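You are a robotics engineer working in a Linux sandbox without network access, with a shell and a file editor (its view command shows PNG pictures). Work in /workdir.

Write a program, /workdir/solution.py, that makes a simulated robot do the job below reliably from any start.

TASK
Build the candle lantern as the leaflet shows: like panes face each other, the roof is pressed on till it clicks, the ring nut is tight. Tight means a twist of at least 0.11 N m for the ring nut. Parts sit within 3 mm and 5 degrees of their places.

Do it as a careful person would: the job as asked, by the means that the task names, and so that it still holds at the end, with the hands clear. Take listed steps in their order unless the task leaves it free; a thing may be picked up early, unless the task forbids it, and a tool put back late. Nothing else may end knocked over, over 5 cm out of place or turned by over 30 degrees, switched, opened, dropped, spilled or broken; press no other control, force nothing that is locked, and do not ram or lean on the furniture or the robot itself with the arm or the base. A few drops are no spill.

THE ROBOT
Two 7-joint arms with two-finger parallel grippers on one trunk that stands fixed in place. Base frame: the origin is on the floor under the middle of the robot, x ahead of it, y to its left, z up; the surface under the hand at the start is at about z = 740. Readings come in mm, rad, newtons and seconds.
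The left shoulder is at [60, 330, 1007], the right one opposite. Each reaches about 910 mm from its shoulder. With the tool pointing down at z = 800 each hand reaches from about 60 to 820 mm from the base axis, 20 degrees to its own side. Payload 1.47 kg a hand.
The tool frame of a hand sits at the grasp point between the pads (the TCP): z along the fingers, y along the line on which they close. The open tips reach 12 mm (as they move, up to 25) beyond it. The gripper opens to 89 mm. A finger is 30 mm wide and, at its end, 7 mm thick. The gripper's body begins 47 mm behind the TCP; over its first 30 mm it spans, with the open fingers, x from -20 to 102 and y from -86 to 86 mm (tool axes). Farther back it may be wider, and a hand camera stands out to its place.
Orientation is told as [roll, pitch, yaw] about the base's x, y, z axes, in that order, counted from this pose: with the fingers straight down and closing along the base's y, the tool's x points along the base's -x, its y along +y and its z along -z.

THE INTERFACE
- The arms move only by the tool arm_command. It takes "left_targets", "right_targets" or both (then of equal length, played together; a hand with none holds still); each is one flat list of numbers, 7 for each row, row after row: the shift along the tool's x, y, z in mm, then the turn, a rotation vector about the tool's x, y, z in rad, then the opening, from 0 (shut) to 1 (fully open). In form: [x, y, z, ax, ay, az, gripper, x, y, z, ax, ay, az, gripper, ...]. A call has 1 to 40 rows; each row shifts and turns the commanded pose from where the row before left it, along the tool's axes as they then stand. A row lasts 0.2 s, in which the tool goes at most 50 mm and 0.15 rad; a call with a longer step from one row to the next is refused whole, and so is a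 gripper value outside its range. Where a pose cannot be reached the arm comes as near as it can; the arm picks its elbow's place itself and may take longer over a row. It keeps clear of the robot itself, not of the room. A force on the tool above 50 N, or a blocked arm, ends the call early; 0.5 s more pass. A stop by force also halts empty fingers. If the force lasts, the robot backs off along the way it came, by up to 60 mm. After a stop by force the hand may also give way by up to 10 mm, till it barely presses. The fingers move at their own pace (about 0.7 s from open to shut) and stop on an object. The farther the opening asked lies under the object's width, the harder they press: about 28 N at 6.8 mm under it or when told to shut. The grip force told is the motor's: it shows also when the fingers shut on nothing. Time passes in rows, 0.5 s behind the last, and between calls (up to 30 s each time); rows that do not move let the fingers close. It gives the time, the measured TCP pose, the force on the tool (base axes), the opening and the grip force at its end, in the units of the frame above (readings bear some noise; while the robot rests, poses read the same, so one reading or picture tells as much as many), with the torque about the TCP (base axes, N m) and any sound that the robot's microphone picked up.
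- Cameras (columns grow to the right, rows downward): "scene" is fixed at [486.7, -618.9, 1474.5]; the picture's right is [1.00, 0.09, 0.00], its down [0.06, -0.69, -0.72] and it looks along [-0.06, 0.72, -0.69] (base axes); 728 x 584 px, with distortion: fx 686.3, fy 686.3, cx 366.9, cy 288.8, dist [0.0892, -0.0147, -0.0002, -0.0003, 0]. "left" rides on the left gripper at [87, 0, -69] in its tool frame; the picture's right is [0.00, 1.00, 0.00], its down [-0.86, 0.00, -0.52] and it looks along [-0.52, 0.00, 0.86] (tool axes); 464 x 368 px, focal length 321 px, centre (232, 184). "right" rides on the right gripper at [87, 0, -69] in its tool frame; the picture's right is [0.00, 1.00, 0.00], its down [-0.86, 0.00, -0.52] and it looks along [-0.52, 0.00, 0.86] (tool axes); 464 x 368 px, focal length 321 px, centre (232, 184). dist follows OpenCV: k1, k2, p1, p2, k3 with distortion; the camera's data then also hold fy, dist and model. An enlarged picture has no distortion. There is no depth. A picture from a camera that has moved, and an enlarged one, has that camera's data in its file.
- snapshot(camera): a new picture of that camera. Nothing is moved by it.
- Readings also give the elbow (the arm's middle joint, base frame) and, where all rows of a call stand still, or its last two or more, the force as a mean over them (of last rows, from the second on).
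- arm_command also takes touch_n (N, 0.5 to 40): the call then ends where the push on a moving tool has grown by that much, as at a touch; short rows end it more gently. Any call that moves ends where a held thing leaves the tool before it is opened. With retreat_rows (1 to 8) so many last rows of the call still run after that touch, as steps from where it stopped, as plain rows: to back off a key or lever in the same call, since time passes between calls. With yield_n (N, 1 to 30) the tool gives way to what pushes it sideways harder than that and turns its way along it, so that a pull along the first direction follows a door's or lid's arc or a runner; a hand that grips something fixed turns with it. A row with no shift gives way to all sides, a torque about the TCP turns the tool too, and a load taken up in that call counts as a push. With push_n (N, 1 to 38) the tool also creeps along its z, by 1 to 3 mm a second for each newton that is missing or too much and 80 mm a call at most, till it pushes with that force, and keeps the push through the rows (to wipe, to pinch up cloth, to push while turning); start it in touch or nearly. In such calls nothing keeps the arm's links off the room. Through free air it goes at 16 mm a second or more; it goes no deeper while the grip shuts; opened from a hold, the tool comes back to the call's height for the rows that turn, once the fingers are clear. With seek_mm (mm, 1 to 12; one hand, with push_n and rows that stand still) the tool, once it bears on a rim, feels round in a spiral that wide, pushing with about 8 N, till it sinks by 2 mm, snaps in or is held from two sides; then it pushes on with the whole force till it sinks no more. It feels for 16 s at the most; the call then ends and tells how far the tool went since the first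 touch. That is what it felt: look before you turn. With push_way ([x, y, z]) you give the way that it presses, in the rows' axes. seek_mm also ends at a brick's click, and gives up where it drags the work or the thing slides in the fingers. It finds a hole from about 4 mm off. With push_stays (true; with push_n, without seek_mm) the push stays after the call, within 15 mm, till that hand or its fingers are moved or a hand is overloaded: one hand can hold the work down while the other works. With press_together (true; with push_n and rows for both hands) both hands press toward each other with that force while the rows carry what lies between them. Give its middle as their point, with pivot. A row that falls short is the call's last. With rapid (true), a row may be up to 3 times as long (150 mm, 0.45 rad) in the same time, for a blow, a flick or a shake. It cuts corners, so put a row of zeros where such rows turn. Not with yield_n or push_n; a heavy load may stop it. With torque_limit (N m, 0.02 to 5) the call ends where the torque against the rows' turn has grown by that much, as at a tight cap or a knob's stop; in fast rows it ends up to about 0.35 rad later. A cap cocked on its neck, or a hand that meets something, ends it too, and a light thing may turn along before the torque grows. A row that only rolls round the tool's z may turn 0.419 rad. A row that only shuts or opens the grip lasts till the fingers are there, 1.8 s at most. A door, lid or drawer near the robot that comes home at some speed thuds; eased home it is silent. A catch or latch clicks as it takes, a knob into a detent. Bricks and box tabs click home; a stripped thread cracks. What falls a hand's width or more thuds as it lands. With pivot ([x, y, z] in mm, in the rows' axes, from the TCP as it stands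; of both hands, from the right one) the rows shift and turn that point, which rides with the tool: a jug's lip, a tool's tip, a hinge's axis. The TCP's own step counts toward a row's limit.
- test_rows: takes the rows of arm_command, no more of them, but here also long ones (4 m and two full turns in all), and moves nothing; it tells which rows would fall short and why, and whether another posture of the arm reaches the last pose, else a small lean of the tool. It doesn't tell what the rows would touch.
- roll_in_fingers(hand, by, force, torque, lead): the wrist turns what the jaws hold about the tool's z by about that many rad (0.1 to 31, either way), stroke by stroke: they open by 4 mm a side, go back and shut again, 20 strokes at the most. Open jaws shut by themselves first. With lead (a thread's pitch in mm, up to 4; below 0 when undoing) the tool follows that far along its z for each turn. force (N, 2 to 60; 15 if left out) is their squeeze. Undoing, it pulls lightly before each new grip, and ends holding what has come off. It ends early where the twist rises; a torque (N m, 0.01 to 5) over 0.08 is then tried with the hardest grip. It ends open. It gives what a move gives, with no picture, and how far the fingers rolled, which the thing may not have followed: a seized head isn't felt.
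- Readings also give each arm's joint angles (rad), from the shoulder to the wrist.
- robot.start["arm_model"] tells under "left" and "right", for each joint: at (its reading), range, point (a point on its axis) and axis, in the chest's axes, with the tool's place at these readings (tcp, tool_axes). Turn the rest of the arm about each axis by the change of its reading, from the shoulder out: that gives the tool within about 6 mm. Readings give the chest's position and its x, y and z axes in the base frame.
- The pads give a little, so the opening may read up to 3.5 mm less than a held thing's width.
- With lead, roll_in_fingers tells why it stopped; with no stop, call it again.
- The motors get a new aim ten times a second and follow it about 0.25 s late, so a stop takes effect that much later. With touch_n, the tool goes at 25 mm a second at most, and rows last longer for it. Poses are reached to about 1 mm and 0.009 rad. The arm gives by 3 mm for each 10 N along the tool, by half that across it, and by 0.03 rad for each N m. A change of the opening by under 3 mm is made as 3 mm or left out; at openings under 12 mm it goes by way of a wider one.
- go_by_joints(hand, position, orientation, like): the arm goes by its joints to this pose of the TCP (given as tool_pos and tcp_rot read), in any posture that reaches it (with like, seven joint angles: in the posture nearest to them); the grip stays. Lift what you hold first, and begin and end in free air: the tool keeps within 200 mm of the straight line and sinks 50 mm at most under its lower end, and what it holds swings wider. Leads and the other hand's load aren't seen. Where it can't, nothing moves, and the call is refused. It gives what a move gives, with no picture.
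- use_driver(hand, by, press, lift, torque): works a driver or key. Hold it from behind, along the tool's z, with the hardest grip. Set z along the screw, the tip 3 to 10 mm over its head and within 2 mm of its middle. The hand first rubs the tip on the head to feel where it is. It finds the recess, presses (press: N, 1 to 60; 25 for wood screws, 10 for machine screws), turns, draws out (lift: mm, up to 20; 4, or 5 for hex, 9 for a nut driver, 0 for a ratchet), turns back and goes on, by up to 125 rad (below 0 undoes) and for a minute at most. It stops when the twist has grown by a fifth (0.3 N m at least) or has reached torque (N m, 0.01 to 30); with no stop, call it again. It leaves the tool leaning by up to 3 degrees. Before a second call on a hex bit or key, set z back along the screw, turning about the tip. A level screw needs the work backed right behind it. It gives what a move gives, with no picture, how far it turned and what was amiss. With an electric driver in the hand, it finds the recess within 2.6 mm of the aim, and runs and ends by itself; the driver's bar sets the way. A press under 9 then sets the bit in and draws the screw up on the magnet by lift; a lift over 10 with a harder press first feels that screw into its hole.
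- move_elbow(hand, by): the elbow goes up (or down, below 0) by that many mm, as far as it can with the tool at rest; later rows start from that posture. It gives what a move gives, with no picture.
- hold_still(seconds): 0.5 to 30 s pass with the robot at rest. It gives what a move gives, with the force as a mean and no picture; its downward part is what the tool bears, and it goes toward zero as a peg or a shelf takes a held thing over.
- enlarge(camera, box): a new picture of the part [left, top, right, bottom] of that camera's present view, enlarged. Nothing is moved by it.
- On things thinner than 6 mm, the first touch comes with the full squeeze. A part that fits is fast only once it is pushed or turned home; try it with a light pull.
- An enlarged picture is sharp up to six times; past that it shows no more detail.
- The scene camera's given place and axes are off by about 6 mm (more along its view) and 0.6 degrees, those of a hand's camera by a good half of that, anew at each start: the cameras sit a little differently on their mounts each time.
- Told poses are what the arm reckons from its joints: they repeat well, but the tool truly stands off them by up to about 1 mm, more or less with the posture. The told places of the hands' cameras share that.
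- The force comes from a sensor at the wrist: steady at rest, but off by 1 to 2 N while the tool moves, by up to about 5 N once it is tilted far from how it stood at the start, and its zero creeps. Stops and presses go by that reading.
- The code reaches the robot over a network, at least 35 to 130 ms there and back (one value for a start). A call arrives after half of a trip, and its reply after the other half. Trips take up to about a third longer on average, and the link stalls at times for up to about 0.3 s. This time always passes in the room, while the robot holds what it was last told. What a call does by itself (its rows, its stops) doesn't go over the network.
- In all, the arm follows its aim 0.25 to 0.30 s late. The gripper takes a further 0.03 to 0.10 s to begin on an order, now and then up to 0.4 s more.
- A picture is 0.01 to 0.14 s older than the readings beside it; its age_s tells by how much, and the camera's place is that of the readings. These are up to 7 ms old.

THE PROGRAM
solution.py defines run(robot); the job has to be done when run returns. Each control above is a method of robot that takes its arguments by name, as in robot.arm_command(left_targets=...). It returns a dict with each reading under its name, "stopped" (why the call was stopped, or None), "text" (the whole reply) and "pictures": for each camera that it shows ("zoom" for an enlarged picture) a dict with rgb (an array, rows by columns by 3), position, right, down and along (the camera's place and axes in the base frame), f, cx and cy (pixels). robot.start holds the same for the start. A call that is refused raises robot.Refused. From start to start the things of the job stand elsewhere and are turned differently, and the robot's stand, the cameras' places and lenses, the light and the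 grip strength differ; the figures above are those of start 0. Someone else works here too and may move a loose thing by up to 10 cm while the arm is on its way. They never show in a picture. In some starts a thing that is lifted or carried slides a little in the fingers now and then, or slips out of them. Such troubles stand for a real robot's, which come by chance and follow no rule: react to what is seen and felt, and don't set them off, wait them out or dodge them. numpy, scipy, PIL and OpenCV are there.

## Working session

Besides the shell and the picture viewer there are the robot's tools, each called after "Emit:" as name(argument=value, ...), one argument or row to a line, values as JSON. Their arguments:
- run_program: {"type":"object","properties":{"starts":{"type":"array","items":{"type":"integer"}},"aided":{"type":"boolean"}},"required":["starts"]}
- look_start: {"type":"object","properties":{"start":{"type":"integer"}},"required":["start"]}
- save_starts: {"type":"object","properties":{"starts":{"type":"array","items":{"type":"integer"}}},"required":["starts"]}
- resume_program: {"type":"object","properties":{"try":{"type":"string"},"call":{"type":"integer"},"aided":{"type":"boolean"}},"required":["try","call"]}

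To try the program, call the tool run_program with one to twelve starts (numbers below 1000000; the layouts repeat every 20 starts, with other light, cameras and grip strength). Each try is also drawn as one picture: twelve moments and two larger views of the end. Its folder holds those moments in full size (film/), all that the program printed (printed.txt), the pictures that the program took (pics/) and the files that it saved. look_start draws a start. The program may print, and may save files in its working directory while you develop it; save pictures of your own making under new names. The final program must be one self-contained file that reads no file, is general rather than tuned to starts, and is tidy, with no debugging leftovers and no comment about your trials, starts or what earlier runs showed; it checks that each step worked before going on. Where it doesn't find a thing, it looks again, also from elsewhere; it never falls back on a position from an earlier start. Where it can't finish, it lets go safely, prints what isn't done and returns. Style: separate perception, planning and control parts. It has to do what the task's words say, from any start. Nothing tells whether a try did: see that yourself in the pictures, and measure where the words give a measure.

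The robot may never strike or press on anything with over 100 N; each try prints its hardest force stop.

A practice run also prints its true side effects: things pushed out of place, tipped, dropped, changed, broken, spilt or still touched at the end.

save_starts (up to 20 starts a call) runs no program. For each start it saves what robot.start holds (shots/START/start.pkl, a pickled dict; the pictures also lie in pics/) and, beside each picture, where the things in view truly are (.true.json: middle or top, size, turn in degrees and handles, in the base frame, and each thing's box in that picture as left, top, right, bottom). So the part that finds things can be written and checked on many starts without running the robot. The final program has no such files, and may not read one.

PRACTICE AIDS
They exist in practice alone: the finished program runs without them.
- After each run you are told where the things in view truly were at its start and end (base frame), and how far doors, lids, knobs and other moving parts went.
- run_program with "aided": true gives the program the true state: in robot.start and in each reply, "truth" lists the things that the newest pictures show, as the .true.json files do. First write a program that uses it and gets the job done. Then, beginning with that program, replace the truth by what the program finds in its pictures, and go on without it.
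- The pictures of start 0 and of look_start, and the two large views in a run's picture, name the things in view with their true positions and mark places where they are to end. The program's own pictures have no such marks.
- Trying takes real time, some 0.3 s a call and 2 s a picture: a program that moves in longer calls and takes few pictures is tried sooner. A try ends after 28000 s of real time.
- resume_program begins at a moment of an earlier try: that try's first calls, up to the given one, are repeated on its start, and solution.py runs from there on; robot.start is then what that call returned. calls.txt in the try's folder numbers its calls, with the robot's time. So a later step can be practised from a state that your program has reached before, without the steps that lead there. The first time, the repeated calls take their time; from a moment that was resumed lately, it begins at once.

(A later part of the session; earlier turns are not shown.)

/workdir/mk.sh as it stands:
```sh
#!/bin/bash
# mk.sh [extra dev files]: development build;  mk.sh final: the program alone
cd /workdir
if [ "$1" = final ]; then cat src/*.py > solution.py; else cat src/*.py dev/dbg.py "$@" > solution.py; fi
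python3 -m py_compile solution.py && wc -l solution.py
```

```bash
cd /workdir && cat src/d_bench.py src/e_plan.py
```

```text
# ======================================================================================
# Perception: the hands' cameras, and what is known to stand where
# ======================================================================================

GOOD_FIT = 0.55


class Eye:
    """The camera on one hand."""

    def __init__(self, link, arm):
        self.link, self.arm = link, arm
        self.lens = link.robot.start["pictures"][arm.hand]
        self.mount, self.tint = CAMERA_MOUNT, None

    def shoot(self, box=None):
        if box is None:
            return self.link.call("snapshot", camera=self.arm.hand)["pictures"][self.arm.hand]
        return self.link.call("enlarge", camera=self.arm.hand, box=[int(edge) for edge in box])["pictures"]["zoom"]

    def look(self, box=None):
        shot = self.shoot(box)
        left, _, right = np.linalg.svd(np.column_stack([shot["right"], shot["down"], shot["along"]]))
        tool = pose(self.arm.read("tool_pos"), left @ right @ CAMERA_MOUNT[:3, :3].T)
        if self.tint is None:
            self.tint = commonest_tint(shot["rgb"].astype(np.float32))
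        return Picture(shot, tool, self.mount, self.arm.width, self.tint)

    def look_at(self, solid, at, margin):
        """An enlarged picture of a shape with `margin` mm round it."""
        seen = carry(inverse(self.arm.measured() @ self.mount), carry(at, solid.points))
        scales = self.lens["f"] / np.maximum(seen[:, 2:], 20.0)
        pixels = seen[:, :2] * scales + (self.lens["cx"], self.lens["cy"])
        low = np.clip((pixels - margin * scales).min(0), 0, PICTURE_SIZE)
        high = np.clip((pixels + margin * scales).max(0), 0, PICTURE_SIZE)
        size = PICTURE_SIZE * np.clip(((high - low) / PICTURE_SIZE).max(), 1 / 6, 1)
        corner = np.clip((low + high - size) / 2, 0, PICTURE_SIZE - size)
        return self.look(None if size[0] > 420 else [*corner, *(corner + size)])


class Thing:
    def __init__(self, kind, at):
        self.kind, self.pose = kind, at

    @property
    def body(self):
        return self.kind.solid, self.pose

    @property
    def middle(self):
        return carry(self.pose, self.kind.solid.middle)

    @property
    def lying(self):
        return tilt_of(self.pose) > 0.8


class Bench:
    """The frame with the parts built into it, the loose parts, the rack and the leaflet."""

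    def __init__(self):
        self.frame = self.rack = self.leaflet = None
        self.loose = []
        self.built = []
        self.table = np.zeros((0, 2))

    def wanted(self):
        """Names of the parts still to be built in."""
        return ORDER[len(self.built):]

    def lantern(self):
        """The frame and its parts as (solid, pose) pairs."""
        if self.frame is None:
            return []
        return [self.frame.body] + [(kind.solid, self.frame.pose @ seat) for kind, seat in self.built]

    def shell(self):
        """The lantern's dark outer shape as it now is."""
        roof = [carry(seat, piece) for kind, seat in self.built if kind.solid is ROOF for piece in ROOF.pieces]
        return Solid(FRAME.pieces + roof + [loft(square(47, 12), square(47, 104))]) if roof else FRAME

    def surroundings(self, *without):
        """All but the lantern, as (solid, pose) pairs."""
        things = [thing for thing in self.loose + [self.rack] if thing and thing not in without]
        return [thing.body for thing in things] + ([self.leaflet] if self.leaflet else [])

    def bodies(self, *without):
        return self.lantern() + self.surroundings(*without)

    def loose_ones(self, name):
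        return [thing for thing in self.loose if thing.kind.name == name]


def cover(picture, bodies):
    """What the fingers and the given (solid, pose) pairs take up in a picture."""
    mask = np.zeros(picture.shape, np.uint8)
    for solid, at in bodies:
        mask |= picture.silhouette(solid, at)
    return picture.hidden | cv2.dilate(mask, disc(1 + picture.focal / 200))


def in_front_of(picture, body, bodies):
    """Those of the bodies that stand nearer to the camera than the given one."""
    def distance(solid, at):
        return np.linalg.norm((carry(at, solid.middle) - picture.camera[:3, 3])[:2])
    return [other for other in bodies if distance(*other) < distance(*body)]


def find_things(pictures, kinds, known):
    """The best places for the kinds such that no two share a place, nor one of the `known` bodies'."""
    areas = [search_area(picture) for picture in pictures]

    def overlap(a, b):
        return any(solid.distance(carry(inverse(at) @ other_at, [other.middle]))[0] < 3
                   for (solid, at), (other, other_at) in ((a, b), (b, a)))

    choices = []
    for kind in kinds:
        candidates = []
        for score, at in search(pictures, kind.solid, kind.colour, kind.rest, kind.symmetry, areas):
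            taken = known + [thing.body for _, thing in candidates]
            if score > 0.3 and len(candidates) < 3 and not any(overlap((kind.solid, at), body) for body in taken):
                candidates.append((score, Thing(kind, at)))
        choices.append(candidates + [(0.0, None)])
    things = [thing for candidates in choices for _, thing in candidates if thing]
    clashes = {pair for pair in itertools.combinations(things, 2) if overlap(pair[0].body, pair[1].body)}
    best = max((choice for choice in itertools.product(*choices)
                if clashes.isdisjoint(itertools.combinations([thing for _, thing in choice], 2))),
               key=lambda choice: sum(score for score, _ in choice))
    return {thing.kind.name: thing for _, thing in best if thing}


def lantern_in_place(pictures, bench):
    """Whether wide pictures show the lantern where it was last measured."""
    sightings = [(picture, bench.shell(), picture.hidden) for picture in pictures]
    fit = fit_outlines(sightings, bench.frame.pose, "dark", (3, 3, 1, 0, 0, 0.05), 4.0, tolerance=1.5)
    return fit.quality > 0.5 and apart(fit.pose, bench.frame.pose)[0] < 6


def read_bench(pictures, bench):
    """Finds everything anew in wide pictures of the table. Tells whether nothing is missing."""
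    wanted = bench.wanted()
    kinds = [KINDS[name] for name in ["rack"] + wanted if KINDS[name].solid is not PANE]
    standing = bench.frame is not None and lantern_in_place(pictures, bench)
    found = find_things(pictures, kinds + ([] if standing else [KINDS["frame"]._replace(solid=bench.shell())]),
                        bench.lantern() if standing else [])
    frame, bench.rack = found.pop("frame", None), found.pop("rack", None)
    if frame:
        turned = 0.0 if bench.frame is None else yaw_of(bench.frame.pose) - yaw_of(frame.pose)
        bench.frame = Thing(KINDS["frame"], frame.pose @ upright(0, 0, 0, turned - wrap(turned, np.pi / 2)))
    panes = panes_in_rack(pictures, bench.rack.pose) if bench.rack else []
    bench.loose = list(found.values()) + [Thing(KINDS[f"{colour} pane"], at) for colour, at in panes]
    bench.leaflet = bench.leaflet or find_leaflet(pictures)
    things = [thing for thing in bench.loose + [bench.frame, bench.rack] if thing]
    bench.table = np.vstack([bench.table] + [carry(thing.pose, thing.kind.solid.points)[:, :2] for thing in things])
    return bool((standing or frame) and bench.rack) and sorted(thing.kind.name for thing in bench.loose) == sorted(wanted)


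def measure_thing(eye, thing, others):
    """Fits a part in a close picture of the place where it is expected."""
    solid, colour = thing.kind.solid, thing.kind.colour
    picture = eye.look_at(solid, thing.pose, 14)
    score, at = slide_into_place(picture, picture.likeness(colour), solid, thing.pose, 9)
    if score < 0.25:
        return Fit(thing.pose, 0.0, 0)
    in_slot = [(Solid([block(-44, 44, -4, 4, -2, 20)]), at)] if solid is PANE and not thing.lying else []
    hidden = cover(picture, in_front_of(picture, thing.body, others) + in_slot)
    spread = (5, 5, 0.7, 0, 0, 0.15 if thing.kind.symmetry or thing.lying else 0)
    return fit_outlines([(picture, solid, hidden)], at, colour, spread, 3.0, about=pose(carry(at, solid.middle)))


def measure_pane_in_hand(eye, kind, in_hand):
    """A held pane is seen edge-on, as a stripe; where that ends tells how far the pane has slid down."""
    heights = np.arange(-45, 30, 0.5)
    lines = [np.column_stack([np.full(len(heights), -40.5), np.full(len(heights), y), heights]) for y in (0, -4, 4)]
    picture = eye.look_at(Solid(lines), eye.arm.measured() @ in_hand, 4)
    contrast = picture.contrast(kind.colour)
    spots = np.array([picture.project(carry(picture.tool @ in_hand, line)) for line in lines], np.float32)
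    middle, left, right = cv2.remap(contrast, spots[..., 0], spots[..., 1], cv2.INTER_LINEAR, borderMode=cv2.BORDER_REPLICATE)
    stripe = np.clip(middle - (left + right) / 2, 0, 0.4) / 0.4
    score, end = max((stripe[(heights > end) & (heights < end + 12)].mean() - stripe[heights < end].mean(), end)
                     for end in heights[16:-24])
    drop = 3.0 - end
    return Fit(shifted(in_hand, drop * Z) if abs(drop) > 2.5 else in_hand, score, len(heights))


def measure_in_hand(eye, kind, in_hand):
    """Fits a held part, which may have slid or turned between the pads. The pose is in the tool frame."""
    if kind.solid is PANE:
        return measure_pane_in_hand(eye, kind, in_hand)
    picture = eye.look_at(kind.solid, eye.arm.measured() @ in_hand, 14)
    spread = (1, 0.1, 3, 0, 0.02, 0.05 if kind.solid is ROOF else 0)

    def fit(down, tilt):
        start = picture.tool @ pose(down * Z, turn(tilt * Y)) @ in_hand
        return fit_outlines([(picture, kind.solid, picture.hidden)], start, kind.colour, spread, 3.0, about=picture.tool)

    best = fit(0, 0)
    if best.quality < 0.75:
        best = max([best] + [fit(down, tilt) for down in (0, 5, 10) for tilt in (-0.07, 0, 0.07)], key=lambda fit: fit.quality)
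    return best._replace(pose=inverse(picture.tool) @ best.pose)


def measure_lantern(eye, bench, held, reach):
    """Fits the outline of the frame, and of the roof once that is on, past the `held` bodies."""
    frame, solid = bench.frame.pose, bench.shell()
    picture = eye.look_at(solid, frame, 10 + reach)
    parts = [(kind.solid, frame @ seat) for kind, seat in bench.built if kind.solid not in (PANE, ROOF)]
    hidden = cover(picture, held + parts + in_front_of(picture, bench.frame.body, bench.surroundings()))
    return fit_outlines([(picture, solid, hidden)], frame, "dark", (reach, reach, 0.7, 0, 0, reach / 50), reach)


def measure_stud(eye, bench):
    """Places the lantern by the roof's stud, seen from nearly straight above, where its height hardly matters."""
    kind, seat = bench.built[-1]
    frame = bench.frame.pose
    stud = Solid([lathe((3, 156 if kind.solid is ROOF else 168), (3, 175.2), (2.3, 176), sides=20)])
    picture = eye.look_at(stud, frame, 12 if kind.solid is ROOF else 30)
    if kind.solid is ROOF:
        _, frame = slide_into_place(picture, picture.likeness("brass"), stud, frame, 9)
        return fit_outlines([(picture, stud, picture.hidden)], frame, "brass", (3, 3, 0, 0, 0, 0), 1.5)
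    _, cowl = slide_into_place(picture, picture.likeness(kind.colour), COWL, frame @ seat, 9)
    rough = fit_outlines([(picture, COWL, picture.hidden)], cowl, kind.colour, (3, 3, 0, 0, 0, 0), 3.0)
    fine = fit_outlines([(picture, stud, picture.hidden)], rough.pose @ inverse(seat), "brass", (0.5, 0.5, 0, 0, 0, 0), 1.0)
    return rough._replace(pose=fine.pose if fine.quality > GOOD_FIT else rough.pose @ inverse(seat))


# ======================================================================================
# Planning: grasps, seats, clearance and routes
# ======================================================================================

# Width between the pads, opening on approach, height of the finger tips above the part's lowest point,
# and for a lying part the point on its axis over which the hand stands.
Grasp = namedtuple("Grasp", "width opening tips along", defaults=[0.0])
GRASPS = {CUP: Grasp(40.1, 58.0, 13.0), CANDLE: Grasp(34.0, 52.0, 32.0), PANE: Grasp(3.0, 24.0, 67.0),
          ROOF: Grasp(44.0, 64.0, 37.0), COWL: Grasp(56.1, 72.0, 1.8), NUT: Grasp(6.2, 30.0, 20.0)}
SIDE_GRASPS = {NUT: Grasp(22.0, 38.0, 2.0, -4.0)}

# Heights of a part's foot in the frame: when it is home, and where it may first meet something on its way in.
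Seat = namedtuple("Seat", "home mouth")
SEATS = {CUP: Seat(6.5, 11.8), CANDLE: Seat(9.0, 34.5), PANE: Seat(11.8, 108.0),
         ROOF: Seat(100.0, 108.0), COWL: Seat(156.0, 176.0), NUT: Seat(168.0, 176.0)}
PANE_OFFSET = 46.05
QUARTERS = np.arange(4) * np.pi / 2
LOOK_HEIGHT = 80.0

Plan = namedtuple("Plan", "thing picker grasp builder seat")


def hover_height(kind):
    """Height of a carried part's foot when it arrives over the frame."""
    return max(SEATS[kind.solid].mouth, 108.0) + 25.0


def rise_over_seat(kind):
    """How far above its last pose the hand has to reach, coming and going."""
    return max(hover_height(kind) - SEATS[kind.solid].home, 60.0 if kind.solid is ROOF else 45.0)


def cloud(points, spacing=9.0):
    """Points all over the box that holds the given ones."""
    low, high = points.min(0), points.max(0)
    grid = np.array(list(itertools.product(*(np.linspace(a, b, 2 + int((b - a) / spacing)) for a, b in zip(low, high)))))
    return grid[np.any((grid == low) | (grid == high), axis=1)]


@cache
def hand_cloud(opening):
    """Points all over the gripper and its camera, in the tool frame."""
    fingers = finger_tips(opening).pieces + finger_roots(opening).pieces
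    body = [cloud(block(68, 103, -16, 16, -95, -46)), cloud(block(20, 72, -16, 16, -100, -60), 14),
            cloud(block(-20, 20, -opening / 2 - 42, opening / 2 + 42, -77, -47), 14),
            cloud(block(-38, 38, -55, 55, -170, -77), 14), cloud(block(-55, 55, -55, 55, -280, -170), 28)]
    return np.vstack(body + [cloud(piece) for piece in fingers])


def clearance(points, bodies):
    """The least distance between the points and the (solid, pose) pairs."""
    least = 100.0
    for solid, at in bodies:
        local = carry(inverse(at), points)
        near = np.all((local > solid.points.min(0) - least) & (local < solid.points.max(0) + least), axis=1)
        if near.any():
            least = max(min(least, solid.distance(local[near]).min()), 0.0)
    return least


def grasp_for(thing):
    return (SIDE_GRASPS if thing.lying else GRASPS)[thing.kind.solid]


def grasps_of(thing):
    """The tool poses in which a part can be taken from above."""
    grasp, axis = grasp_for(thing), thing.pose[:3, 2]
    height = carry(thing.pose, thing.kind.solid.points)[:, 2].min() + grasp.tips + finger_reach(grasp.width)
    x, y, _ = thing.pose[:3, 3] + grasp.along * axis
    if thing.lying:
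        return [tool_pose((x, y, height), np.arctan2(-axis[1], -axis[0]))]
    return [tool_pose((x, y, height), heading)
            for heading in yaw_of(thing.pose) + np.arange(0, 2 * np.pi, thing.kind.symmetry or np.pi / 12)]


def pose_in_hand(kind):
    """Where an upright part sits in the tool frame when it was taken as planned."""
    grasp = GRASPS[kind.solid]
    return inverse(tool_pose((grasp.tips + finger_reach(grasp.width)) * Z, 0.0))


def between_pads(kind, in_hand):
    """A part's pose in the tool frame once the pads have closed on it, centred and, if upright, counted from the usual yaw."""
    axes = in_hand[:3, :3]
    if axes[2, 2] < -0.7:
        yaw = yaw_of(inverse(pose_in_hand(kind)) @ in_hand)
        axes = pose_in_hand(kind)[:3, :3] @ turn((wrap(yaw, np.pi / 2) if kind.solid is ROOF else 0.0) * Z)
    return pose(in_hand[:3, 3] * (1, 0, 1), axes)


def seats_of(kind, bench, arm):
    """The poses in the frame in which a part may end; the nut's leaves the wrist all its room for screwing."""
    home = SEATS[kind.solid].home
    if kind.solid is NUT:
        heading = arm.bearing(bench.frame.pose) + arm.side * 2.65 + 2.35
        return [upright(0, 0, home, heading - yaw_of(bench.frame.pose))]
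    if kind.solid is not PANE:
        return [upright(0, 0, home, yaw) for yaw in QUARTERS]
    sides = [turn(yaw * Z) @ Y * PANE_OFFSET for yaw in QUARTERS]
    panes = [(other, seat[:2, 3]) for other, seat in bench.built if other.solid is PANE]

    def free(side):
        """Like panes face each other, unlike ones are neighbours."""
        gaps = [(other is kind, np.linalg.norm(side[:2] - place)) for other, place in panes]
        return all(gap > 80 if alike else 40 < gap < 80 for alike, gap in gaps)

    return [upright(side[0], side[1], home, yaw + flip) for side, yaw in zip(sides, QUARTERS) if free(side)
            for flip in (0, np.pi)]


def merit(arm, tool, rise, opening, bodies):
    """Room round the hand counts most, then an easy posture. The pose has to be in reach from `rise` mm above."""
    stretch, wound = arm.stretch(shifted(tool, rise * Z)), arm.wrist_turn(tool)
    if stretch > arm.REACH or not -0.1 < wound < 5.4:
        return -np.inf
    room = clearance(carry(tool, hand_cloud(opening)), bodies)
    return min(room, 8) * 4 + min(room, 22) - 2.0 * abs(wound - 0.9) - stretch / 60 - max(stretch - 660, 0) / 6


def ranked(arm, tools, rise, opening, bodies):
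    """(merit, index) of the best tool poses that may be in reach."""
    merits = [(merit(arm, tool, rise, opening, bodies), index) for index, tool in enumerate(tools)]
    return sorted((entry for entry in merits if np.isfinite(entry[0])), reverse=True)[:3]


def plans_for(arms, bench, thing, instead_of=None):
    """(merit, plan) for the ways to build a part in, best first. A lying part changes hands to get upright."""
    kind, rise, plans = thing.kind, rise_over_seat(thing.kind), []
    for picker, other in (arms, arms[::-1]):
        builder = other if thing.lying else picker
        seats = seats_of(kind, bench, builder)
        places = [bench.frame.pose @ seat @ inverse(pose_in_hand(kind)) for seat in seats]
        picks = ranked(picker, grasps_of(thing), LOOK_HEIGHT, grasp_for(thing).opening, bench.bodies(thing, instead_of))
        places = ranked(builder, places, rise, GRASPS[kind.solid].opening, bench.surroundings(thing, instead_of))
        plans += [(first + second, Plan(thing, picker, pick, builder, seats[place]))
                  for (first, pick), (second, place) in itertools.product(picks, places)]
    return sorted(plans, key=lambda entry: -entry[0])


def free_spot(arms, bench, thing):
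    """The middle of a bare patch of table, well within both arms' reach, that has room for a part and a hand."""
    hull = ConvexHull(bench.table).equations
    radius = np.linalg.norm(np.ptp(carry(thing.pose, thing.kind.solid.points)[:, :2], axis=0)) / 2
    spots = [np.array((x, y, TABLE + 10)) for x in range(240, 660, 20) for y in range(-300, 301, 20)
             if (hull @ (x, y, 1)).max() < -radius]

    def worth(spot):
        room = clearance(spot[None], bench.bodies(thing)) - radius
        return min(room, 15) * 10 + min(room, 50) - max(arm.stretch(pose(spot)) for arm in arms) / 5

    return max(spots, key=worth, default=thing.middle)


def plan_relay(arms, bench, thing):
    """(arm, grasp, new pose) to move a part that cannot be built in from where it is, or None."""
    spot, options = free_spot(arms, bench, thing), []
    for yaw in np.arange(8) * np.pi / 4:
        move = upright(spot[0], spot[1], 0, yaw) @ pose(-thing.middle * (1, 1, 0))
        onward = plans_for(arms, bench, Thing(thing.kind, move @ thing.pose), instead_of=thing)
        for arm in arms if onward else []:
            tools, opening = grasps_of(thing), grasp_for(thing).opening
            for first, pick in ranked(arm, tools, LOOK_HEIGHT, opening, bench.bodies(thing)):
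                second = merit(arm, move @ tools[pick], LOOK_HEIGHT, opening, bench.bodies(thing))
                options.append((first + second + onward[0][0], (arm, pick, move @ thing.pose)))
    return max((entry for entry in options if np.isfinite(entry[0])), key=lambda entry: entry[0], default=(0, None))[1]


def resting_place(arms, bench, hold):
    """Where to put a held part away: back where it was found, or upright on a free spot."""
    if hold.origin is not None:
        return hold.origin
    x, y, _ = free_spot(arms, bench, Thing(hold.kind, np.eye(4)))
    return upright(x, y, TABLE)


def meeting_pose(giver):
    """Where a hand holds out a lying part, its top pointing up and toward the other hand."""
    return tool_pose((400, 0, 990), giver.side * np.pi / 2, (0, 0.916, 0))


def taking_over(kind, at):
    """The tool pose that takes a held-out part upright, with the camera on the robot's side."""
    return min((at @ upright(0, 0, 0, flip) @ inverse(pose_in_hand(kind)) for flip in (0, np.pi)), key=lambda tool: tool[0, 0])


def route(arm, goal, opening, bodies):
    """Waypoints up, across and down to the goal, no higher than the things below call for."""
    start = arm.aim
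    cargo = [carry(arm.hold.in_hand, cloud(arm.hold.kind.solid.points))] if arm.hold else []
    points = np.vstack([hand_cloud(opening)] + cargo)
    level = arm.trace([shifted(goal, (start[2, 3] - goal[2, 3]) * Z)], 25.0, 0.25)

    def room(height):
        return min(clearance(carry(shifted(at, (height - at[2, 3]) * Z), points), bodies) for at in [start] + level)

    heights = np.arange(goal[2, 3], max(goal[2, 3], 1100) + 1, 10.0)
    height = next((height for height in heights if room(height) > 18), None) or max(heights, key=room)
    return [shifted(start, max(height - start[2, 3], 0) * Z), shifted(goal, (height - goal[2, 3]) * Z), goal]
```

```bash
cd /workdir && cat src/f_arm.py
```

```text
# ======================================================================================
# Control: the arms
# ======================================================================================

class Setback(Exception):
    """A step did not work out; the message says what was seen or felt."""


class Link:
    """The line to the robot; keeps the newest readings and the sounds heard."""

    def __init__(self, robot):
        self.robot = robot
        self.reading = robot.start
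        self.sounds = []

    def call(self, control, **arguments):
        try:
            reply = getattr(self.robot, control)(**arguments)
        except self.robot.Refused as refusal:
            raise Setback(f"the robot refused {control}: {refusal}") from refusal
        if "left_tool_pos" in reply:
            self.reading = reply
        self.sounds += [reply["heard"]] if reply.get("heard") else []
        return reply


class Hold:
    """A part in a hand: its pose in the tool frame, and the pose in which this hand found it on the table."""

    def __init__(self, arm, kind, grasp, in_hand, origin):
        self.arm, self.kind, self.grasp, self.origin = arm, kind, grasp, origin
        self.in_hand = between_pads(kind, in_hand)

    @property
    def pose(self):
        return self.arm.measured() @ self.in_hand

    @property
    def firm(self):
        """Whether the fingers stand as wide as the part is."""
        return max(self.grasp.width - 4, self.grasp.width / 2) < self.arm.width < self.grasp.width + 2

    def tool_for(self, at):
        return at @ inverse(self.in_hand)

    def measure(self):
        fit = measure_in_hand(self.arm.eye, self.kind, self.in_hand)
        if fit.quality > 0.4:
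            self.in_hand = fit.pose


class Arm:
    """Moves one hand through poses. The robot's rows are relative, so the commanded pose is kept here."""
    REACH = 728.0
    STIFFNESS = np.array([4.0, 4.0, 2.2])

    def __init__(self, link, hand):
        self.link, self.hand = link, hand
        self.side = 1 if hand == "left" else -1
        self.shoulder = np.add(link.reading["chest position"], link.reading["arm_model"][hand]["point"][0])
        self.aim = self.measured()
        self.heading = heading_and_lean(self.aim)[0]
        self.opening = FULL_OPENING
        self.hold = None
        self.eye = Eye(link, self)
        self.tare()

    # ---- readings

    def read(self, name):
        return self.link.reading[f"{self.hand}_{name}"]

    def measured(self):
        return pose(self.read("tool_pos"), Rotation.from_euler("xyz", self.read("tcp_rot")).as_matrix() @ TOOL_DOWN)

    @property
    def width(self):
        return self.read("grip_width")

    def tare(self):
        self.unloaded = np.r_[self.read("contact_force"), self.read("ft_torque")]

    def load(self):
        """Force and torque on the tool beyond those in free air."""
        return np.r_[self.read("contact_force"), self.read("ft_torque")] - self.unloaded

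    # ---- what the arm can do

    def bearing(self, at):
        offset = at[:3, 3] - self.shoulder
        return np.arctan2(offset[1], offset[0])

    def stretch(self, tool):
        """Distance from the shoulder to the wrist of a hand that points down."""
        return np.linalg.norm(tool[:3, 3] + 300 * Z - self.shoulder)

    def wrist_turn(self, tool):
        """How far the wrist is wound up from its stop at this pose, roughly."""
        return 2.7 + wrap(self.side * (heading_and_lean(tool)[0] - self.bearing(tool)) - 2.7)

    def trace(self, goals, step, swing):
        """Poses along straight moves through the goals, turning the way round that spares the wrist its stop."""
        poses, heading = [self.aim], self.heading
        for goal in goals:
            start, lean = poses[-1][:3, 3], heading_and_lean(poses[-1])[1]
            way, leaning = goal[:3, 3] - start, heading_and_lean(goal)[1] - lean
            turning = self.bearing(goal) + self.side * self.wrist_turn(goal) - heading
            if abs(wrap(turning)) < 0.3 and np.linalg.norm(way[:2]) < 100:
                turning = wrap(turning)
            count = int(np.ceil(max(np.linalg.norm(way) / step, (abs(turning) + np.linalg.norm(leaning)) / swing, 1e-3)))
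            poses += [tool_pose(start + share * way, heading + share * turning, lean + share * leaning)
                      for share in np.arange(1, count + 1) / count]
            heading += turning
        return poses[1:]

    def rows(self, poses):
        changes = [inverse(before) @ after for before, after in zip([self.aim] + poses, poses)]
        return {f"{self.hand}_targets": [float(value) for change in changes for value in
                                         (*change[:3, 3], *turn_vector(change), min(1.0, self.opening / FULL_OPENING))]}

    def can_follow(self, *goals):
        reply = self.link.call("test_rows", **self.rows(self.trace(goals, 250.0, 0.8)[:40]))
        return not any("fall short" in key for key in reply)

    # ---- moving

    def retarget(self, aim):
        self.aim = aim
        self.heading += wrap(heading_and_lean(aim)[0] - self.heading)

    def play(self, poses, **options):
        """Goes through poses, one a row. Returns why that ended early, or None."""
        for first in range(0, len(poses), 40):
            rows = poses[first:first + 40]
            reply = self.link.call("arm_command", **self.rows(rows), **options)
            reason = reply["stopped"] or ("the arm fell short" if "short by" in reply["text"] else None)
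            if reason:
                here = self.measured()
                rows = rows[:1 + int(np.argmin([sum(np.multiply(apart(row, here), (1, 50))) for row in rows]))] + [here]
            for row in rows:
                self.retarget(row)
            if reason and "left the tool" in reason:
                raise Setback("the part slipped out of the fingers")
            if reason:
                return reason
        return None

    def move(self, *goals, step=45.0, swing=0.14, opening=None):
        """Moves through free air."""
        if opening is not None:
            self.opening = opening
        reason = self.play(self.trace(goals, step, swing) + [goals[-1]])
        if reason:
            raise Setback(f"the {self.hand} hand was stopped on its way ({reason})")
        self.tare()
        distance, angle = apart(self.aim, self.measured())
        if distance > 1.5 or angle > 0.015:
            self.retarget(self.measured())

    def pinpoint(self, goal, point, tolerance):
        """Brings a point of the tool over its place in the goal.

        The arm steps by whole millimetres from where it stands, so it comes in anew till it happens to end close.
        """
        self.move(goal, step=20.0)
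        for attempt in range(5):
            error = carry(self.measured(), point) - carry(goal, point)
            if np.linalg.norm(error[:2]) < tolerance + 0.06 * attempt:
                break
            self.retarget(shifted(self.aim, 0.5 * error))
            self.move(shifted(goal, turn(2.4 * attempt * Z) @ (4.5, 0, 3.5)), goal)

    def feel(self, goal, force, step):
        """Moves toward a pose till the push has grown by `force`. Tells whether something was met."""
        start, way = self.aim, goal[:3, 3] - self.aim[:3, 3]
        reason = self.play(self.trace([goal], step, 0.05), touch_n=force)
        if reason and "row's line" in reason:
            self.retarget(shifted(start, way * (way @ (self.aim - start)[:3, 3]) / (way @ way + 1e-9)))
        return reason is not None

    def press(self, force, until=lambda: False):
        """Bears down, a little more at a time, till the push is `force` or `until` holds."""
        for _ in range(25):
            missing = force - self.load()[2]
            if missing < 0.5 or until():
                break
            deeper = shifted(self.aim, -np.clip(missing / self.STIFFNESS[2], 1.0, 3.0) * Z)
            self.play(self.trace([deeper], 1.5, 0.05) + [deeper])

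    def relax(self):
        """Gives way till the hand bears on nothing."""
        for _ in range(5):
            if np.linalg.norm(self.load()[:3]) < 2.5:
                break
            easier = shifted(self.aim, self.load()[:3] / self.STIFFNESS)
            self.play(self.trace([easier], 5.0, 0.05) + [easier])
        self.retarget(self.measured())

    def seek(self, force):
        """Feels round in a spiral for the hole or peg that the held part has missed."""
        self.play([self.aim] * 5, push_n=force, seek_mm=5.0)
        self.retarget(self.measured())
        self.relax()

    def spin(self, angle, axis, swing, pitch=0.0, **options):
        """Turns clockwise about the vertical through `axis`, sinking by `pitch` mm a turn. Tells whether it was stopped."""
        angles = np.linspace(0, angle, 1 + int(np.ceil(abs(angle) / swing)))[1:]
        poses = [upright(axis[0], axis[1], -pitch * a / (2 * np.pi), -a) @ pose((-axis[0], -axis[1], 0)) @ self.aim for a in angles]
        return self.play(poses + poses[-1:], **options) is not None

    def grip(self, opening):
        self.opening = opening
        self.play([self.aim] * 2)

    def take_posture(self, goal, joints):
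        """Goes to a nearby pose by the joints, so that elbow and wrist stand about as given."""
        orientation = Rotation.from_matrix(goal[:3, :3] @ TOOL_DOWN).as_euler("xyz")
        self.link.call("go_by_joints", hand=self.hand, position=goal[:3, 3].tolist(), orientation=orientation.tolist(), like=joints)
        self.aim = self.measured()
        self.heading = self.bearing(self.aim) + self.side * self.wrist_turn(self.aim)
```

```bash
cd /workdir && cat src/g_job.py
```

```text
# ======================================================================================
# Control: getting about, looking round and handling parts
# ======================================================================================

class Hands:
    """Both arms, and what they do with any part."""
    REST_JOINTS = [0.77, -0.72, -0.94, 2.18, -0.42, 1.66, -2.51]
    # x, y to the arm's own side, z, heading, lean and opening for wide pictures, in rounds
    VIEWS = [[(370, 330, 1120, 0.13, 0.26, 14.0), (370, 130, 1120, 0.0, 0.26, FULL_OPENING)],
             [(330, 430, 1100, 0.5, 0.1, FULL_OPENING), (480, 230, 1100, 0.0, 0.2, FULL_OPENING),
              (290, 120, 1080, -0.3, 0.3, FULL_OPENING)]]

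    def __init__(self, link, bench):
        self.bench = bench
        self.arms = [Arm(link, hand) for hand in HANDS]

    @staticmethod
    def rest_pose(arm):
        return tool_pose((340, arm.side * 470, 1020), arm.side * 0.6, (0, 0.25, 0))

    def get_ready(self, arm):
        """Brings an arm to its rest posture and calibrates its camera on its own fingers."""
        way = (self.rest_pose(arm) - arm.aim)[:3, 3]
        arm.play([shifted(arm.aim, share * way) for share in np.linspace(0, 1, 2 + int(np.linalg.norm(way) / 40))])
        arm.take_posture(self.rest_pose(arm), self.REST_JOINTS)
        shots = [(arm.eye.shoot(box), arm.width) for box in ((0, 215, 193, 368), (271, 215, 464, 368))]
        arm.grip(36.0)
        arm.grip(36.0)
        arm.eye.mount = calibrate(shots + [(arm.eye.shoot((116, 184, 348, 368)), arm.width)]).pose

    def travel(self, arm, goal, opening=None):
        opening = arm.opening if opening is None else opening
        up, across, down = route(arm, goal, max(opening, arm.opening), self.bench.bodies())
        if arm.hold:
            arm.move(up, across, down, step=30.0)
        else:
            arm.move(up)
            arm.move(across, down, opening=opening)

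    def park(self, arm):
        if apart(arm.aim, self.rest_pose(arm))[0] > 20:
            self.travel(arm, self.rest_pose(arm))
            if np.abs(np.subtract(arm.read("joint angles"), self.REST_JOINTS)).max() > 0.5:
                arm.take_posture(self.rest_pose(arm), self.REST_JOINTS)

    def make_way_for(self, arm):
        for other in self.arms:
            if other is not arm:
                self.park(other)

    def survey(self):
        """Looks the table over with both hands' cameras, and from further places while something is missing."""
        pictures = []
        for views in self.VIEWS:
            for arm in self.arms:
                self.make_way_for(arm)
                for x, y, z, heading, lean, opening in views:
                    self.travel(arm, tool_pose((x, arm.side * y, z), arm.side * heading, (0, lean, 0)), opening)
                    pictures.append(arm.eye.look())
            if read_bench(pictures, self.bench):
                return

    @staticmethod
    def close_on(arm, thing, grasp, origin):
        hold = Hold(arm, thing.kind, grasp, inverse(arm.measured()) @ thing.pose, origin)
        arm.grip(max(grasp.width - 9, 0.0))
        if not hold.firm:
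            raise Setback(f"the fingers closed to {arm.width:.1f} mm, not on the {thing.kind.name}")
        arm.hold = hold
        return hold

    @staticmethod
    def let_go(arm):
        arm.relax()
        arm.hold = None
        arm.grip(arm.width + 15)

    def take(self, arm, thing, index):
        """Measures a loose part from close by and closes on it with the grasp of that index."""
        grasp = grasp_for(thing)
        aside = 30 if thing.kind.solid is PANE and not thing.lying else 0
        view = grasps_of(thing)[index] @ pose((0, aside, -LOOK_HEIGHT))
        self.travel(arm, view, FULL_OPENING if aside else max(grasp.opening, 55))
        fit = measure_thing(arm.eye, thing, self.bench.bodies(thing))
        if fit.quality < GOOD_FIT:
            raise Setback(f"the {thing.kind.name} is not seen where it was")
        thing.pose = fit.pose
        tool = grasps_of(thing)[index]
        arm.move(shifted(tool, 45 * Z), opening=grasp.opening)
        if arm.feel(tool, 5.0, 5.0) and apart(arm.measured(), tool)[0] > 2.5:
            raise Setback(f"the fingers met something on their way to the {thing.kind.name}")
        hold = self.close_on(arm, thing, grasp, thing.pose)
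        self.bench.loose.remove(thing)
        return hold

    def put_down(self, hold, at):
        arm, tool = hold.arm, hold.tool_for(at)
        self.travel(arm, shifted(tool, 45 * Z))
        if not arm.feel(shifted(tool, 6 * Z), 5.0, 4.0):
            arm.feel(shifted(tool, -12 * Z), 4.0, 1.0)
        self.let_go(arm)
        thing = Thing(hold.kind, at)
        self.bench.loose.append(thing)
        return thing

    def hand_over(self, hold, taker):
        """Passes a part that was picked up lying to the other hand, which then has it upright."""
        giver, grasp = hold.arm, GRASPS[hold.kind.solid]
        self.travel(giver, meeting_pose(giver))
        hold.measure()
        tool = taking_over(hold.kind, hold.pose)
        self.travel(taker, tool @ pose((0, 0, -70)), grasp.opening)
        if taker.feel(tool, 4.0, 5.0):
            raise Setback(f"the {taker.hand} hand met something on its way to take over the {hold.kind.name}")
        taken = self.close_on(taker, Thing(hold.kind, hold.pose), grasp, None)
        giver.hold = None
        giver.grip(hold.grasp.opening)
        giver.move(giver.aim @ pose((0, 0, -60)))
        self.park(giver)
        return taken

    def clear(self):
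        """Puts back what is still held and parks both hands, from wherever a step left them."""
        for arm in self.arms:
            arm.grip(arm.opening)
            if arm.hold and not arm.hold.firm:
                arm.hold = None
        for arm in sorted(self.arms, key=lambda arm: arm.hold is not None):
            if apart(arm.aim, self.rest_pose(arm))[0] > 20:
                arm.relax() if arm.hold else self.let_go(arm)
                arm.play(arm.trace([arm.aim @ pose((0, 0, -50))], 15.0, 0.1))
            if arm.hold:
                self.put_down(arm.hold, resting_place(self.arms, self.bench, arm.hold))
            self.park(arm)


# ======================================================================================
# Control: the job
# ======================================================================================

class Builder:
    TRIES = 4
    PITCH = 1.0
    TWIST = 0.25

    def __init__(self, robot):
        self.link, self.bench = Link(robot), Bench()
        self.hands = Hands(self.link, self.bench)

    # ---- fetching a part

    def workable(self, plan):
        """Asks the robot whether its arms can follow a plan."""
        kind, pick = plan.thing.kind, grasps_of(plan.thing)[plan.grasp]
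        place = self.bench.frame.pose @ plan.seat @ inverse(pose_in_hand(kind))
        picking = [shifted(pick, LOOK_HEIGHT * Z), pick, shifted(pick, LOOK_HEIGHT * Z)]
        placing = [shifted(place, rise_over_seat(kind) * Z), place]
        for arm in {plan.picker, plan.builder}:
            self.hands.make_way_for(arm)
        if plan.picker is plan.builder:
            return plan.picker.can_follow(*picking, *placing)
        return plan.picker.can_follow(*picking, meeting_pose(plan.picker)) and plan.builder.can_follow(*placing)

    def choose(self, things):
        plans = sorted((entry for thing in things for entry in plans_for(self.hands.arms, self.bench, thing)),
                       key=lambda entry: -entry[0])
        return next((plan for _, plan in plans[:12] if self.workable(plan)), None)

    def fetch(self, name):
        """Gets a part of that name upright into a hand that reaches the frame. Returns the hold and its seat."""
        things = self.bench.loose_ones(name)
        if not things or not self.bench.frame:
            raise Setback(f"the {'frame' if things else name} is not found")
        plan = self.choose(things)
        if plan is None and (things[0].lying or things[0].kind.solid is not PANE):
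            relay = plan_relay(self.hands.arms, self.bench, things[0])
            if relay:
                arm, grasp, at = relay
                self.hands.make_way_for(arm)
                plan = self.choose([self.hands.put_down(self.hands.take(arm, things[0], grasp), at)])
        if plan is None:
            raise Setback(f"no hand can bring the {name} to the frame")
        hold = self.hands.take(plan.picker, plan.thing, plan.grasp)
        return (hold if plan.builder is plan.picker else self.hands.hand_over(hold, plan.builder)), plan.seat

    # ---- setting it in

    def tool_at(self, hold, seat, height):
        """The tool pose that has the part over its seat with its foot that high in the frame."""
        return hold.tool_for(self.bench.frame.pose @ shifted(seat, (height - seat[2, 3]) * Z))

    def excess(self, hold):
        """How far a held part stands above its home."""
        return (hold.pose - self.bench.frame.pose)[2, 3] - SEATS[hold.kind.solid].home

    def sight(self, hold, reach):
        """Measures the part in the fingers and the lantern below it. Returns how far the lantern was off."""
        hold.measure()
        if hold.kind.solid in (COWL, NUT):
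            fit = measure_stud(hold.arm.eye, self.bench)
        else:
            fit = measure_lantern(hold.arm.eye, self.bench, [(hold.kind.solid, hold.pose)], reach)
        if fit.quality < GOOD_FIT:
            raise Setback("the lantern is not seen where it was")
        distance, angle = apart(fit.pose, self.bench.frame.pose)
        self.bench.frame.pose = fit.pose
        return distance + 50 * angle

    def line_up(self, hold, seat):
        arm, solid = hold.arm, hold.kind.solid
        mouth, hover = SEATS[solid].mouth, hover_height(hold.kind)
        stand_off = pose((-55 if solid in (COWL, NUT) else 0, 0, 0))
        self.hands.travel(arm, self.tool_at(hold, seat, hover) @ stand_off)
        if self.sight(hold, 6.0) > 3 or hover > mouth + 40:
            arm.move(self.tool_at(hold, seat, mouth + 12) @ stand_off, step=20.0)
            self.sight(hold, 2.0)
        arm.pinpoint(self.tool_at(hold, seat, mouth + 7), hold.in_hand[:3, 3], 0.7 if solid in (PANE, ROOF) else 0.45)

    def lower(self, hold, seat):
        """Sinks a lined-up part, slowly at the mouth and near home, till it bears on something."""
        home, mouth = SEATS[hold.kind.solid]
        for height, force, step in ((mouth - 6, 4.0, 1.0), (home + 8, 8.0, 4.0), (home - 12, 5.0, 1.0)):
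            goal = self.tool_at(hold, seat, height)
            if goal[2, 3] < hold.arm.aim[2, 3] and hold.arm.feel(goal, force, step):
                return True
        return False

    def settle(self, hold):
        """Helps a loose-fitting part the last bit of its way. Tells whether it is home."""
        arm, solid = hold.arm, hold.kind.solid
        if solid is not COWL and 2.0 < self.excess(hold) < 85:
            arm.press(14.0)
            arm.relax()
        if solid is not PANE and self.excess(hold) > 2.6:
            arm.seek(8.0)
        return self.excess(hold) < (14.0 if solid is PANE else 2.6)

    def click_home(self, hold):
        """Presses the roof on till it is heard to snap."""
        def clicked():
            return any(word in sound for sound in self.link.sounds for word in ("snap", "click"))

        if self.excess(hold) < 6:
            hold.arm.press(43.0, until=clicked)
            hold.arm.press(15.0)
        return clicked()

    def catch_thread(self, hold, axis):
        """Gives the nut its first turn under a light push, and tries with a light pull whether it has caught."""
        arm = hold.arm
        arm.play([shifted(arm.aim, -2.0 * Z)] * 2)
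        arm.spin(4.0, axis, 0.14, self.PITCH)
        arm.play([shifted(arm.aim, 4.5 * Z)] * 2)
        caught = arm.load()[2] < -1.8
        arm.play([shifted(arm.aim, -2.5 * Z)] * 2)
        return caught

    def tighten(self, arm, axis):
        """Turns on in small steps while bearing down, so that the lantern stays put. Returns the twist reached."""
        arm.press(18.0)
        twists = [0.0]
        while len(twists) < 30 and min(twists[-2:]) < self.TWIST:
            arm.spin(0.03, axis, 0.015)
            twists.append(arm.load()[5])
        arm.relax()
        return min(twists[-2:])

    def screw_on(self, hold, missed_before):
        """Runs the nut down the stud by half turns and tightens it."""
        arm = hold.arm
        if missed_before:
            arm.seek(6.0)
        axis = hold.pose[:2, 3]
        if not self.catch_thread(hold, axis):
            return False
        arm.hold, stroke_end = None, arm.heading
        for _ in range(26):
            if arm.heading < stroke_end + 0.3:
                arm.grip(46.0)
                arm.spin(-np.pi, axis, 0.14)
                arm.grip(0.0)
                if not hold.firm:
                    raise Setback("the fingers did not close on the nut's ring")
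            if arm.spin(arm.heading - stroke_end, axis, 0.1, self.PITCH, torque_limit=0.06):
                twist = self.tighten(arm, axis)
                if twist > 0.7 * self.TWIST:
                    print(f"The ring nut is tightened to {twist:.2f} N m.")
                    return True
        raise Setback("the nut does not get tight")

    def set_in(self, hold, seat):
        """Builds a held part in; where it is blocked, lifts it, looks again and tries anew."""
        solid = hold.kind.solid
        for attempt in range(self.TRIES):
            self.line_up(hold, seat)
            self.link.sounds.clear()
            if self.lower(hold, seat) and (self.click_home(hold) if solid is ROOF else
                                           self.screw_on(hold, attempt > 0) if solid is NUT else self.settle(hold)):
                self.bench.built.append((hold.kind, seat))
                self.hands.let_go(hold.arm)
                return
            hold.arm.relax()
        raise Setback(f"the {hold.kind.name} does not go home")

    # ---- the whole job

    def build(self):
        for arm in self.hands.arms:
            self.hands.get_ready(arm)
        self.hands.survey()
        setbacks = []
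        while self.bench.wanted():
            try:
                self.set_in(*self.fetch(self.bench.wanted()[0]))
            except Setback as setback:
                setbacks.append(len(self.bench.built))
                if setbacks.count(setbacks[-1]) == self.TRIES:
                    raise
                print(f"Looking again, as {setback}.")
                self.hands.clear()
                self.hands.survey()


def run(robot):
    builder = Builder(robot)
    for step in (builder.build, builder.hands.clear):
        try:
            step()
        except Setback as setback:
            print(f"Stopped, as {setback}.")
    wanted = builder.bench.wanted()
    print(f"Not done: {', '.join(wanted)}." if wanted else "The lantern is built.")
```

```bash
cd /workdir && cat dev/dbg.py dev/lg.py && ./mk.sh && ls runs | tail -5
```

```text
import pickle as _pk, time as _time, sys as _sys
class Dbg:
    """development only: logs every call"""
    def __init__(s,r):
        s.r=r; s.start=r.start; s.Refused=r.Refused; s.f=open('log.txt','w'); s.n=0; s.last=r.start; s.arms=[]; s.truth=None
        _pk.dump({k:v for k,v in r.start.items() if k!='pictures'},open('start.pkl','wb'))
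        global LOG; LOG=s
    def say(s,*a): s.f.write('      # '+' '.join(str(x) for x in a)+'\n'); s.f.flush()
    def __getattr__(s,name):
        if name.startswith('_') or name in('k',): raise AttributeError(name)
        def f(**k):
            r=getattr(s.r,name)(**k); s.n+=1
            hs=[h for h in('left','right') if h+'_targets' in k or k.get('hand')==h]
            opt={a:b for a,b in k.items() if not a.endswith('_targets') and name!='go_by_joints'}
            if 'left_tool_pos' in r: s.last=r
            known=('stopped','text','t','truth','pictures','chest position','chest axes')
            extra={a:b for a,b in r.items() if a not in known and not a.startswith(('left_','right_','stopped in')) and 'allow' not in a and 'cx and cy' not in a and a!='taken'}
            line=f"{s.n} {r.get('t','')} {name} {opt if opt else ''}"
            for h in hs:
                line+=f" {h[0].upper()}x{len(k.get(h+'_targets',[]))//7}"
                if h+'_tool_pos' in r: line+=f" {r[h+'_tool_pos']} {r[h+'_tcp_rot']} F{r[h+'_contact_force']} T{r[h+'_ft_torque']} w{r[h+'_grip_width']}/{r[h+'_finger_force']} q7 {r[h+'_joint angles'][6]}"
            if r.get('stopped'): line+=f" STOP {r['stopped'].replace('the force on the tool changed by as much as was asked','touch').split('; the commanded')[0]}"
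            if extra: line+=f" {extra}"
            s.f.write(line+'\n'); s.f.flush()
            if name in('snapshot','enlarge'):
                s.truth=r.get('truth')
                _pk.dump(dict(reading={a:b for a,b in s.last.items() if a not in('pictures','text','truth','arm_model')},truth=r.get('truth'),args=k,pic={a:b for a,b in list(r['pictures'].values())[0].items() if a!='rgb'}),open(f'p{s.n:03d}.pkl','wb'))
            return r
        return f
np.set_printoptions(precision=2,suppress=True,linewidth=200)
_run=run; _fit=fit_outlines
def _overlay(p,so,at0,at,hid):
    im=(255*(np.clip(p.rgb,0,255)/255)**.7).astype(np.uint8).copy()
    im[hid>0]=(im[hid>0]*.75+np.array([0,0,50])).astype(np.uint8)
    for a,c in ((at0,(255,0,255)),(at,(0,255,255))):
        for q in outline(p,so,a,hid)[1]: cv2.circle(im,(int(q[0]*16),int(q[1]*16)),8 if a is at0 else 12,c,-1,cv2.LINE_AA,4)
    return im
def fit_outlines(sightings,at,colour,spread,reach,about=None,tolerance=0.35):
    f=_fit(sightings,at,colour,spread,reach,about,tolerance)
    if sightings[0][0].tint is not None:
        fr=_sys._getframe(1); who=fr.f_code.co_name
        if who=='fit': who='measure_in_hand'
        ab=pose(at[:3,3]) if about is None else about; d=inverse(ab)@f.pose@inverse(at)@ab
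        LOG.say(f'fit {who} {colour} q{f.quality:.2f} n{f.count} d{d[:3,3]} r{np.degrees(turn_vector(d))} at{f.pose[:3,3]} yaw{np.degrees(yaw_of(f.pose)):.1f}')
        im=np.hstack([_overlay(p,so,at,f.pose,h) for p,so,h in sightings[:4]])
        cv2.putText(im,f'{LOG.n} {who[8:]} q{f.quality:.2f}',(4,16),0,.55,(255,255,0),1,cv2.LINE_AA); LOG.k=LOG.__dict__.get('k',0)+1
        cv2.imwrite(f'fit_{LOG.n:04d}_{LOG.k:03d}.jpg',im[:,:,::-1],[1,85])
    return f
def _wrap(cls,name,after=None,before=None):
    old=getattr(cls,name)
    def new(*a,**k):
        if before: before(*a,**k)
        r=old(*a,**k)
        if after: after(r,*a,**k)
        return r
    setattr(cls,name,new)
def _true(kind,near):
    key={'orange pane':'orange','green pane':'green'}.get(kind.name,kind.name)
    T=[t for t in LOG.truth or [] if key in t['name']]
    return min(T,key=lambda t:np.linalg.norm(t['centre']-near)) if T else None
def _measured(r,h):
    nom=h.__dict__.setdefault('first',h._before); tool=h.arm.measured(); mid=h.kind.solid.middle
    s=f'HELD {h.kind.name} est d{(carry(h.in_hand,mid)-carry(nom,mid)).round(1)} r{np.degrees(turn_vector(h.in_hand[:3,:3]@nom[:3,:3].T)).round(1)}'
    t=_true(h.kind,carry(h.pose,mid))
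    if t: s+=f" | true d{(carry(inverse(tool),t['centre'])-carry(nom,mid)).round(1)} tilt {t['tilt']} yaw {np.degrees(wrap(np.radians(t['yaw'])-yaw_of(tool@nom),np.pi/2)):.0f}"
    LOG.say(s)
_wrap(Hold,'measure',_measured,lambda h:setattr(h,'_before',h.in_hand.copy()))
def _state(b):
    return dict(n=LOG.n,frame=b.bench.frame and b.bench.frame.pose,rack=b.bench.rack and b.bench.rack.pose,leaflet=b.bench.leaflet and (b.bench.leaflet[0].pieces,b.bench.leaflet[1]),loose=[(t.kind.name,t.pose) for t in b.bench.loose],
        built=[(k.name,s) for k,s in b.bench.built],table=b.bench.table,arms=[dict(aim=a.aim,heading=a.heading,opening=a.opening,mount=a.eye.mount,tint=a.eye.tint,lens={k:v for k,v in a.eye.lens.items() if k!='rgb'}) for a in b.hands.arms])
def _fetching(b,name):
    LOG.say('=====',name,'cpu',round(_time.process_time())); _pk.dump(_state(b),open(f'state{LOG.n:04d}.pk','wb'))
_wrap(Builder,'fetch',None,_fetching)
def _chosen(r,b,things):
    if r is None: return LOG.say('PLAN none')
    a=r.picker; g=grasps_of(r.thing)[r.grasp]; p=b.bench.frame.pose@r.seat@inverse(pose_in_hand(r.thing.kind))
    LOG.say(f'PLAN {r.thing.kind.name} {a.hand}>{r.builder.hand} wound {a.wrist_turn(g):.1f}/{r.builder.wrist_turn(p):.1f} room {clearance(carry(g,hand_cloud(grasp_for(r.thing).opening)),b.bench.bodies(r.thing)):.0f}/{clearance(carry(p,hand_cloud(GRASPS[r.thing.kind.solid].opening)),b.bench.surroundings(r.thing)):.0f}')
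_wrap(Builder,'choose',_chosen)
for _n in('lower','settle','click_home','catch_thread'):
    _wrap(Builder,_n,(lambda n:lambda r,b,h,*a:LOG.say(f'STEP {n} {h.kind.name} {r} excess {b.excess(h):.1f} xy {(inverse(b.bench.frame.pose@a[0])@h.pose)[:2,3].round(1) if n=="lower" else ""} load {h.arm.load()}'))(_n))
_wrap(Builder,'tighten',lambda r,b,*a:LOG.say('STEP tighten',round(r,2)))
_wrap(Arm,'seek',lambda r,a,f:LOG.say('STEP seek'))
_wrap(Hands,'survey',lambda r,h:LOG.say('SURVEY',h.bench.frame and h.bench.frame.middle.round(0),bool(h.bench.rack),bool(h.bench.leaflet),[(t.kind.name,*t.middle.round(0).astype(int).tolist()) for t in h.bench.loose]))
_print=print
def print(*a,**k): _print(f'[{LOG.n}]',*a,**k); LOG.say('PRINT',*a)
def run(robot):
    import traceback
    try: _run(Dbg(robot))
    except Exception:
        t=traceback.format_exc(); open('error.txt','w').write(t); t=t.strip().split('\n'); m=[l.strip()[-40:] for l in t if l.startswith('  File')][-3:]; print(m,t[-1][-150:])
        for h in HANDS+('scene',): LOG.snapshot(camera=h)
import sys,re
# lg.py run [from [to]] : compact log
t=open(f'runs/{sys.argv[1]}/log.txt').read().split('\n'); a=int(sys.argv[2]) if len(sys.argv)>2 else 0; b=int(sys.argv[3]) if len(sys.argv)>3 else 9999
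only=len(sys.argv)>4; n=0
for l in t:
    m=re.match(r'(\d+) ',l)
    if m: n=int(m.group(1))
    if not a<=n<=b or l.startswith(("left","right","chest","heard")): continue
    if m and re.search(r' (enlarge|snapshot) |every row is in',l): continue
    if m and only and 'STOP' not in l and 'heard' not in l: continue
    l=l.replace('arm_command','').replace('np.float64','').replace('np.int64','').replace("; the commanded pose is now the measured one","").replace('measure_','').replace('      # ','# ')
    l=re.sub(r"'stopped in row[^}]*",'',l); l=re.sub(r' +',' ',l).replace(', ',' ').replace('-0.0 ','0 ').replace('0.0 ','0 ')
    print(l[:230])
1658 solution.py
016_start4
016_start6
017_start0
017_start4
017_start6
```

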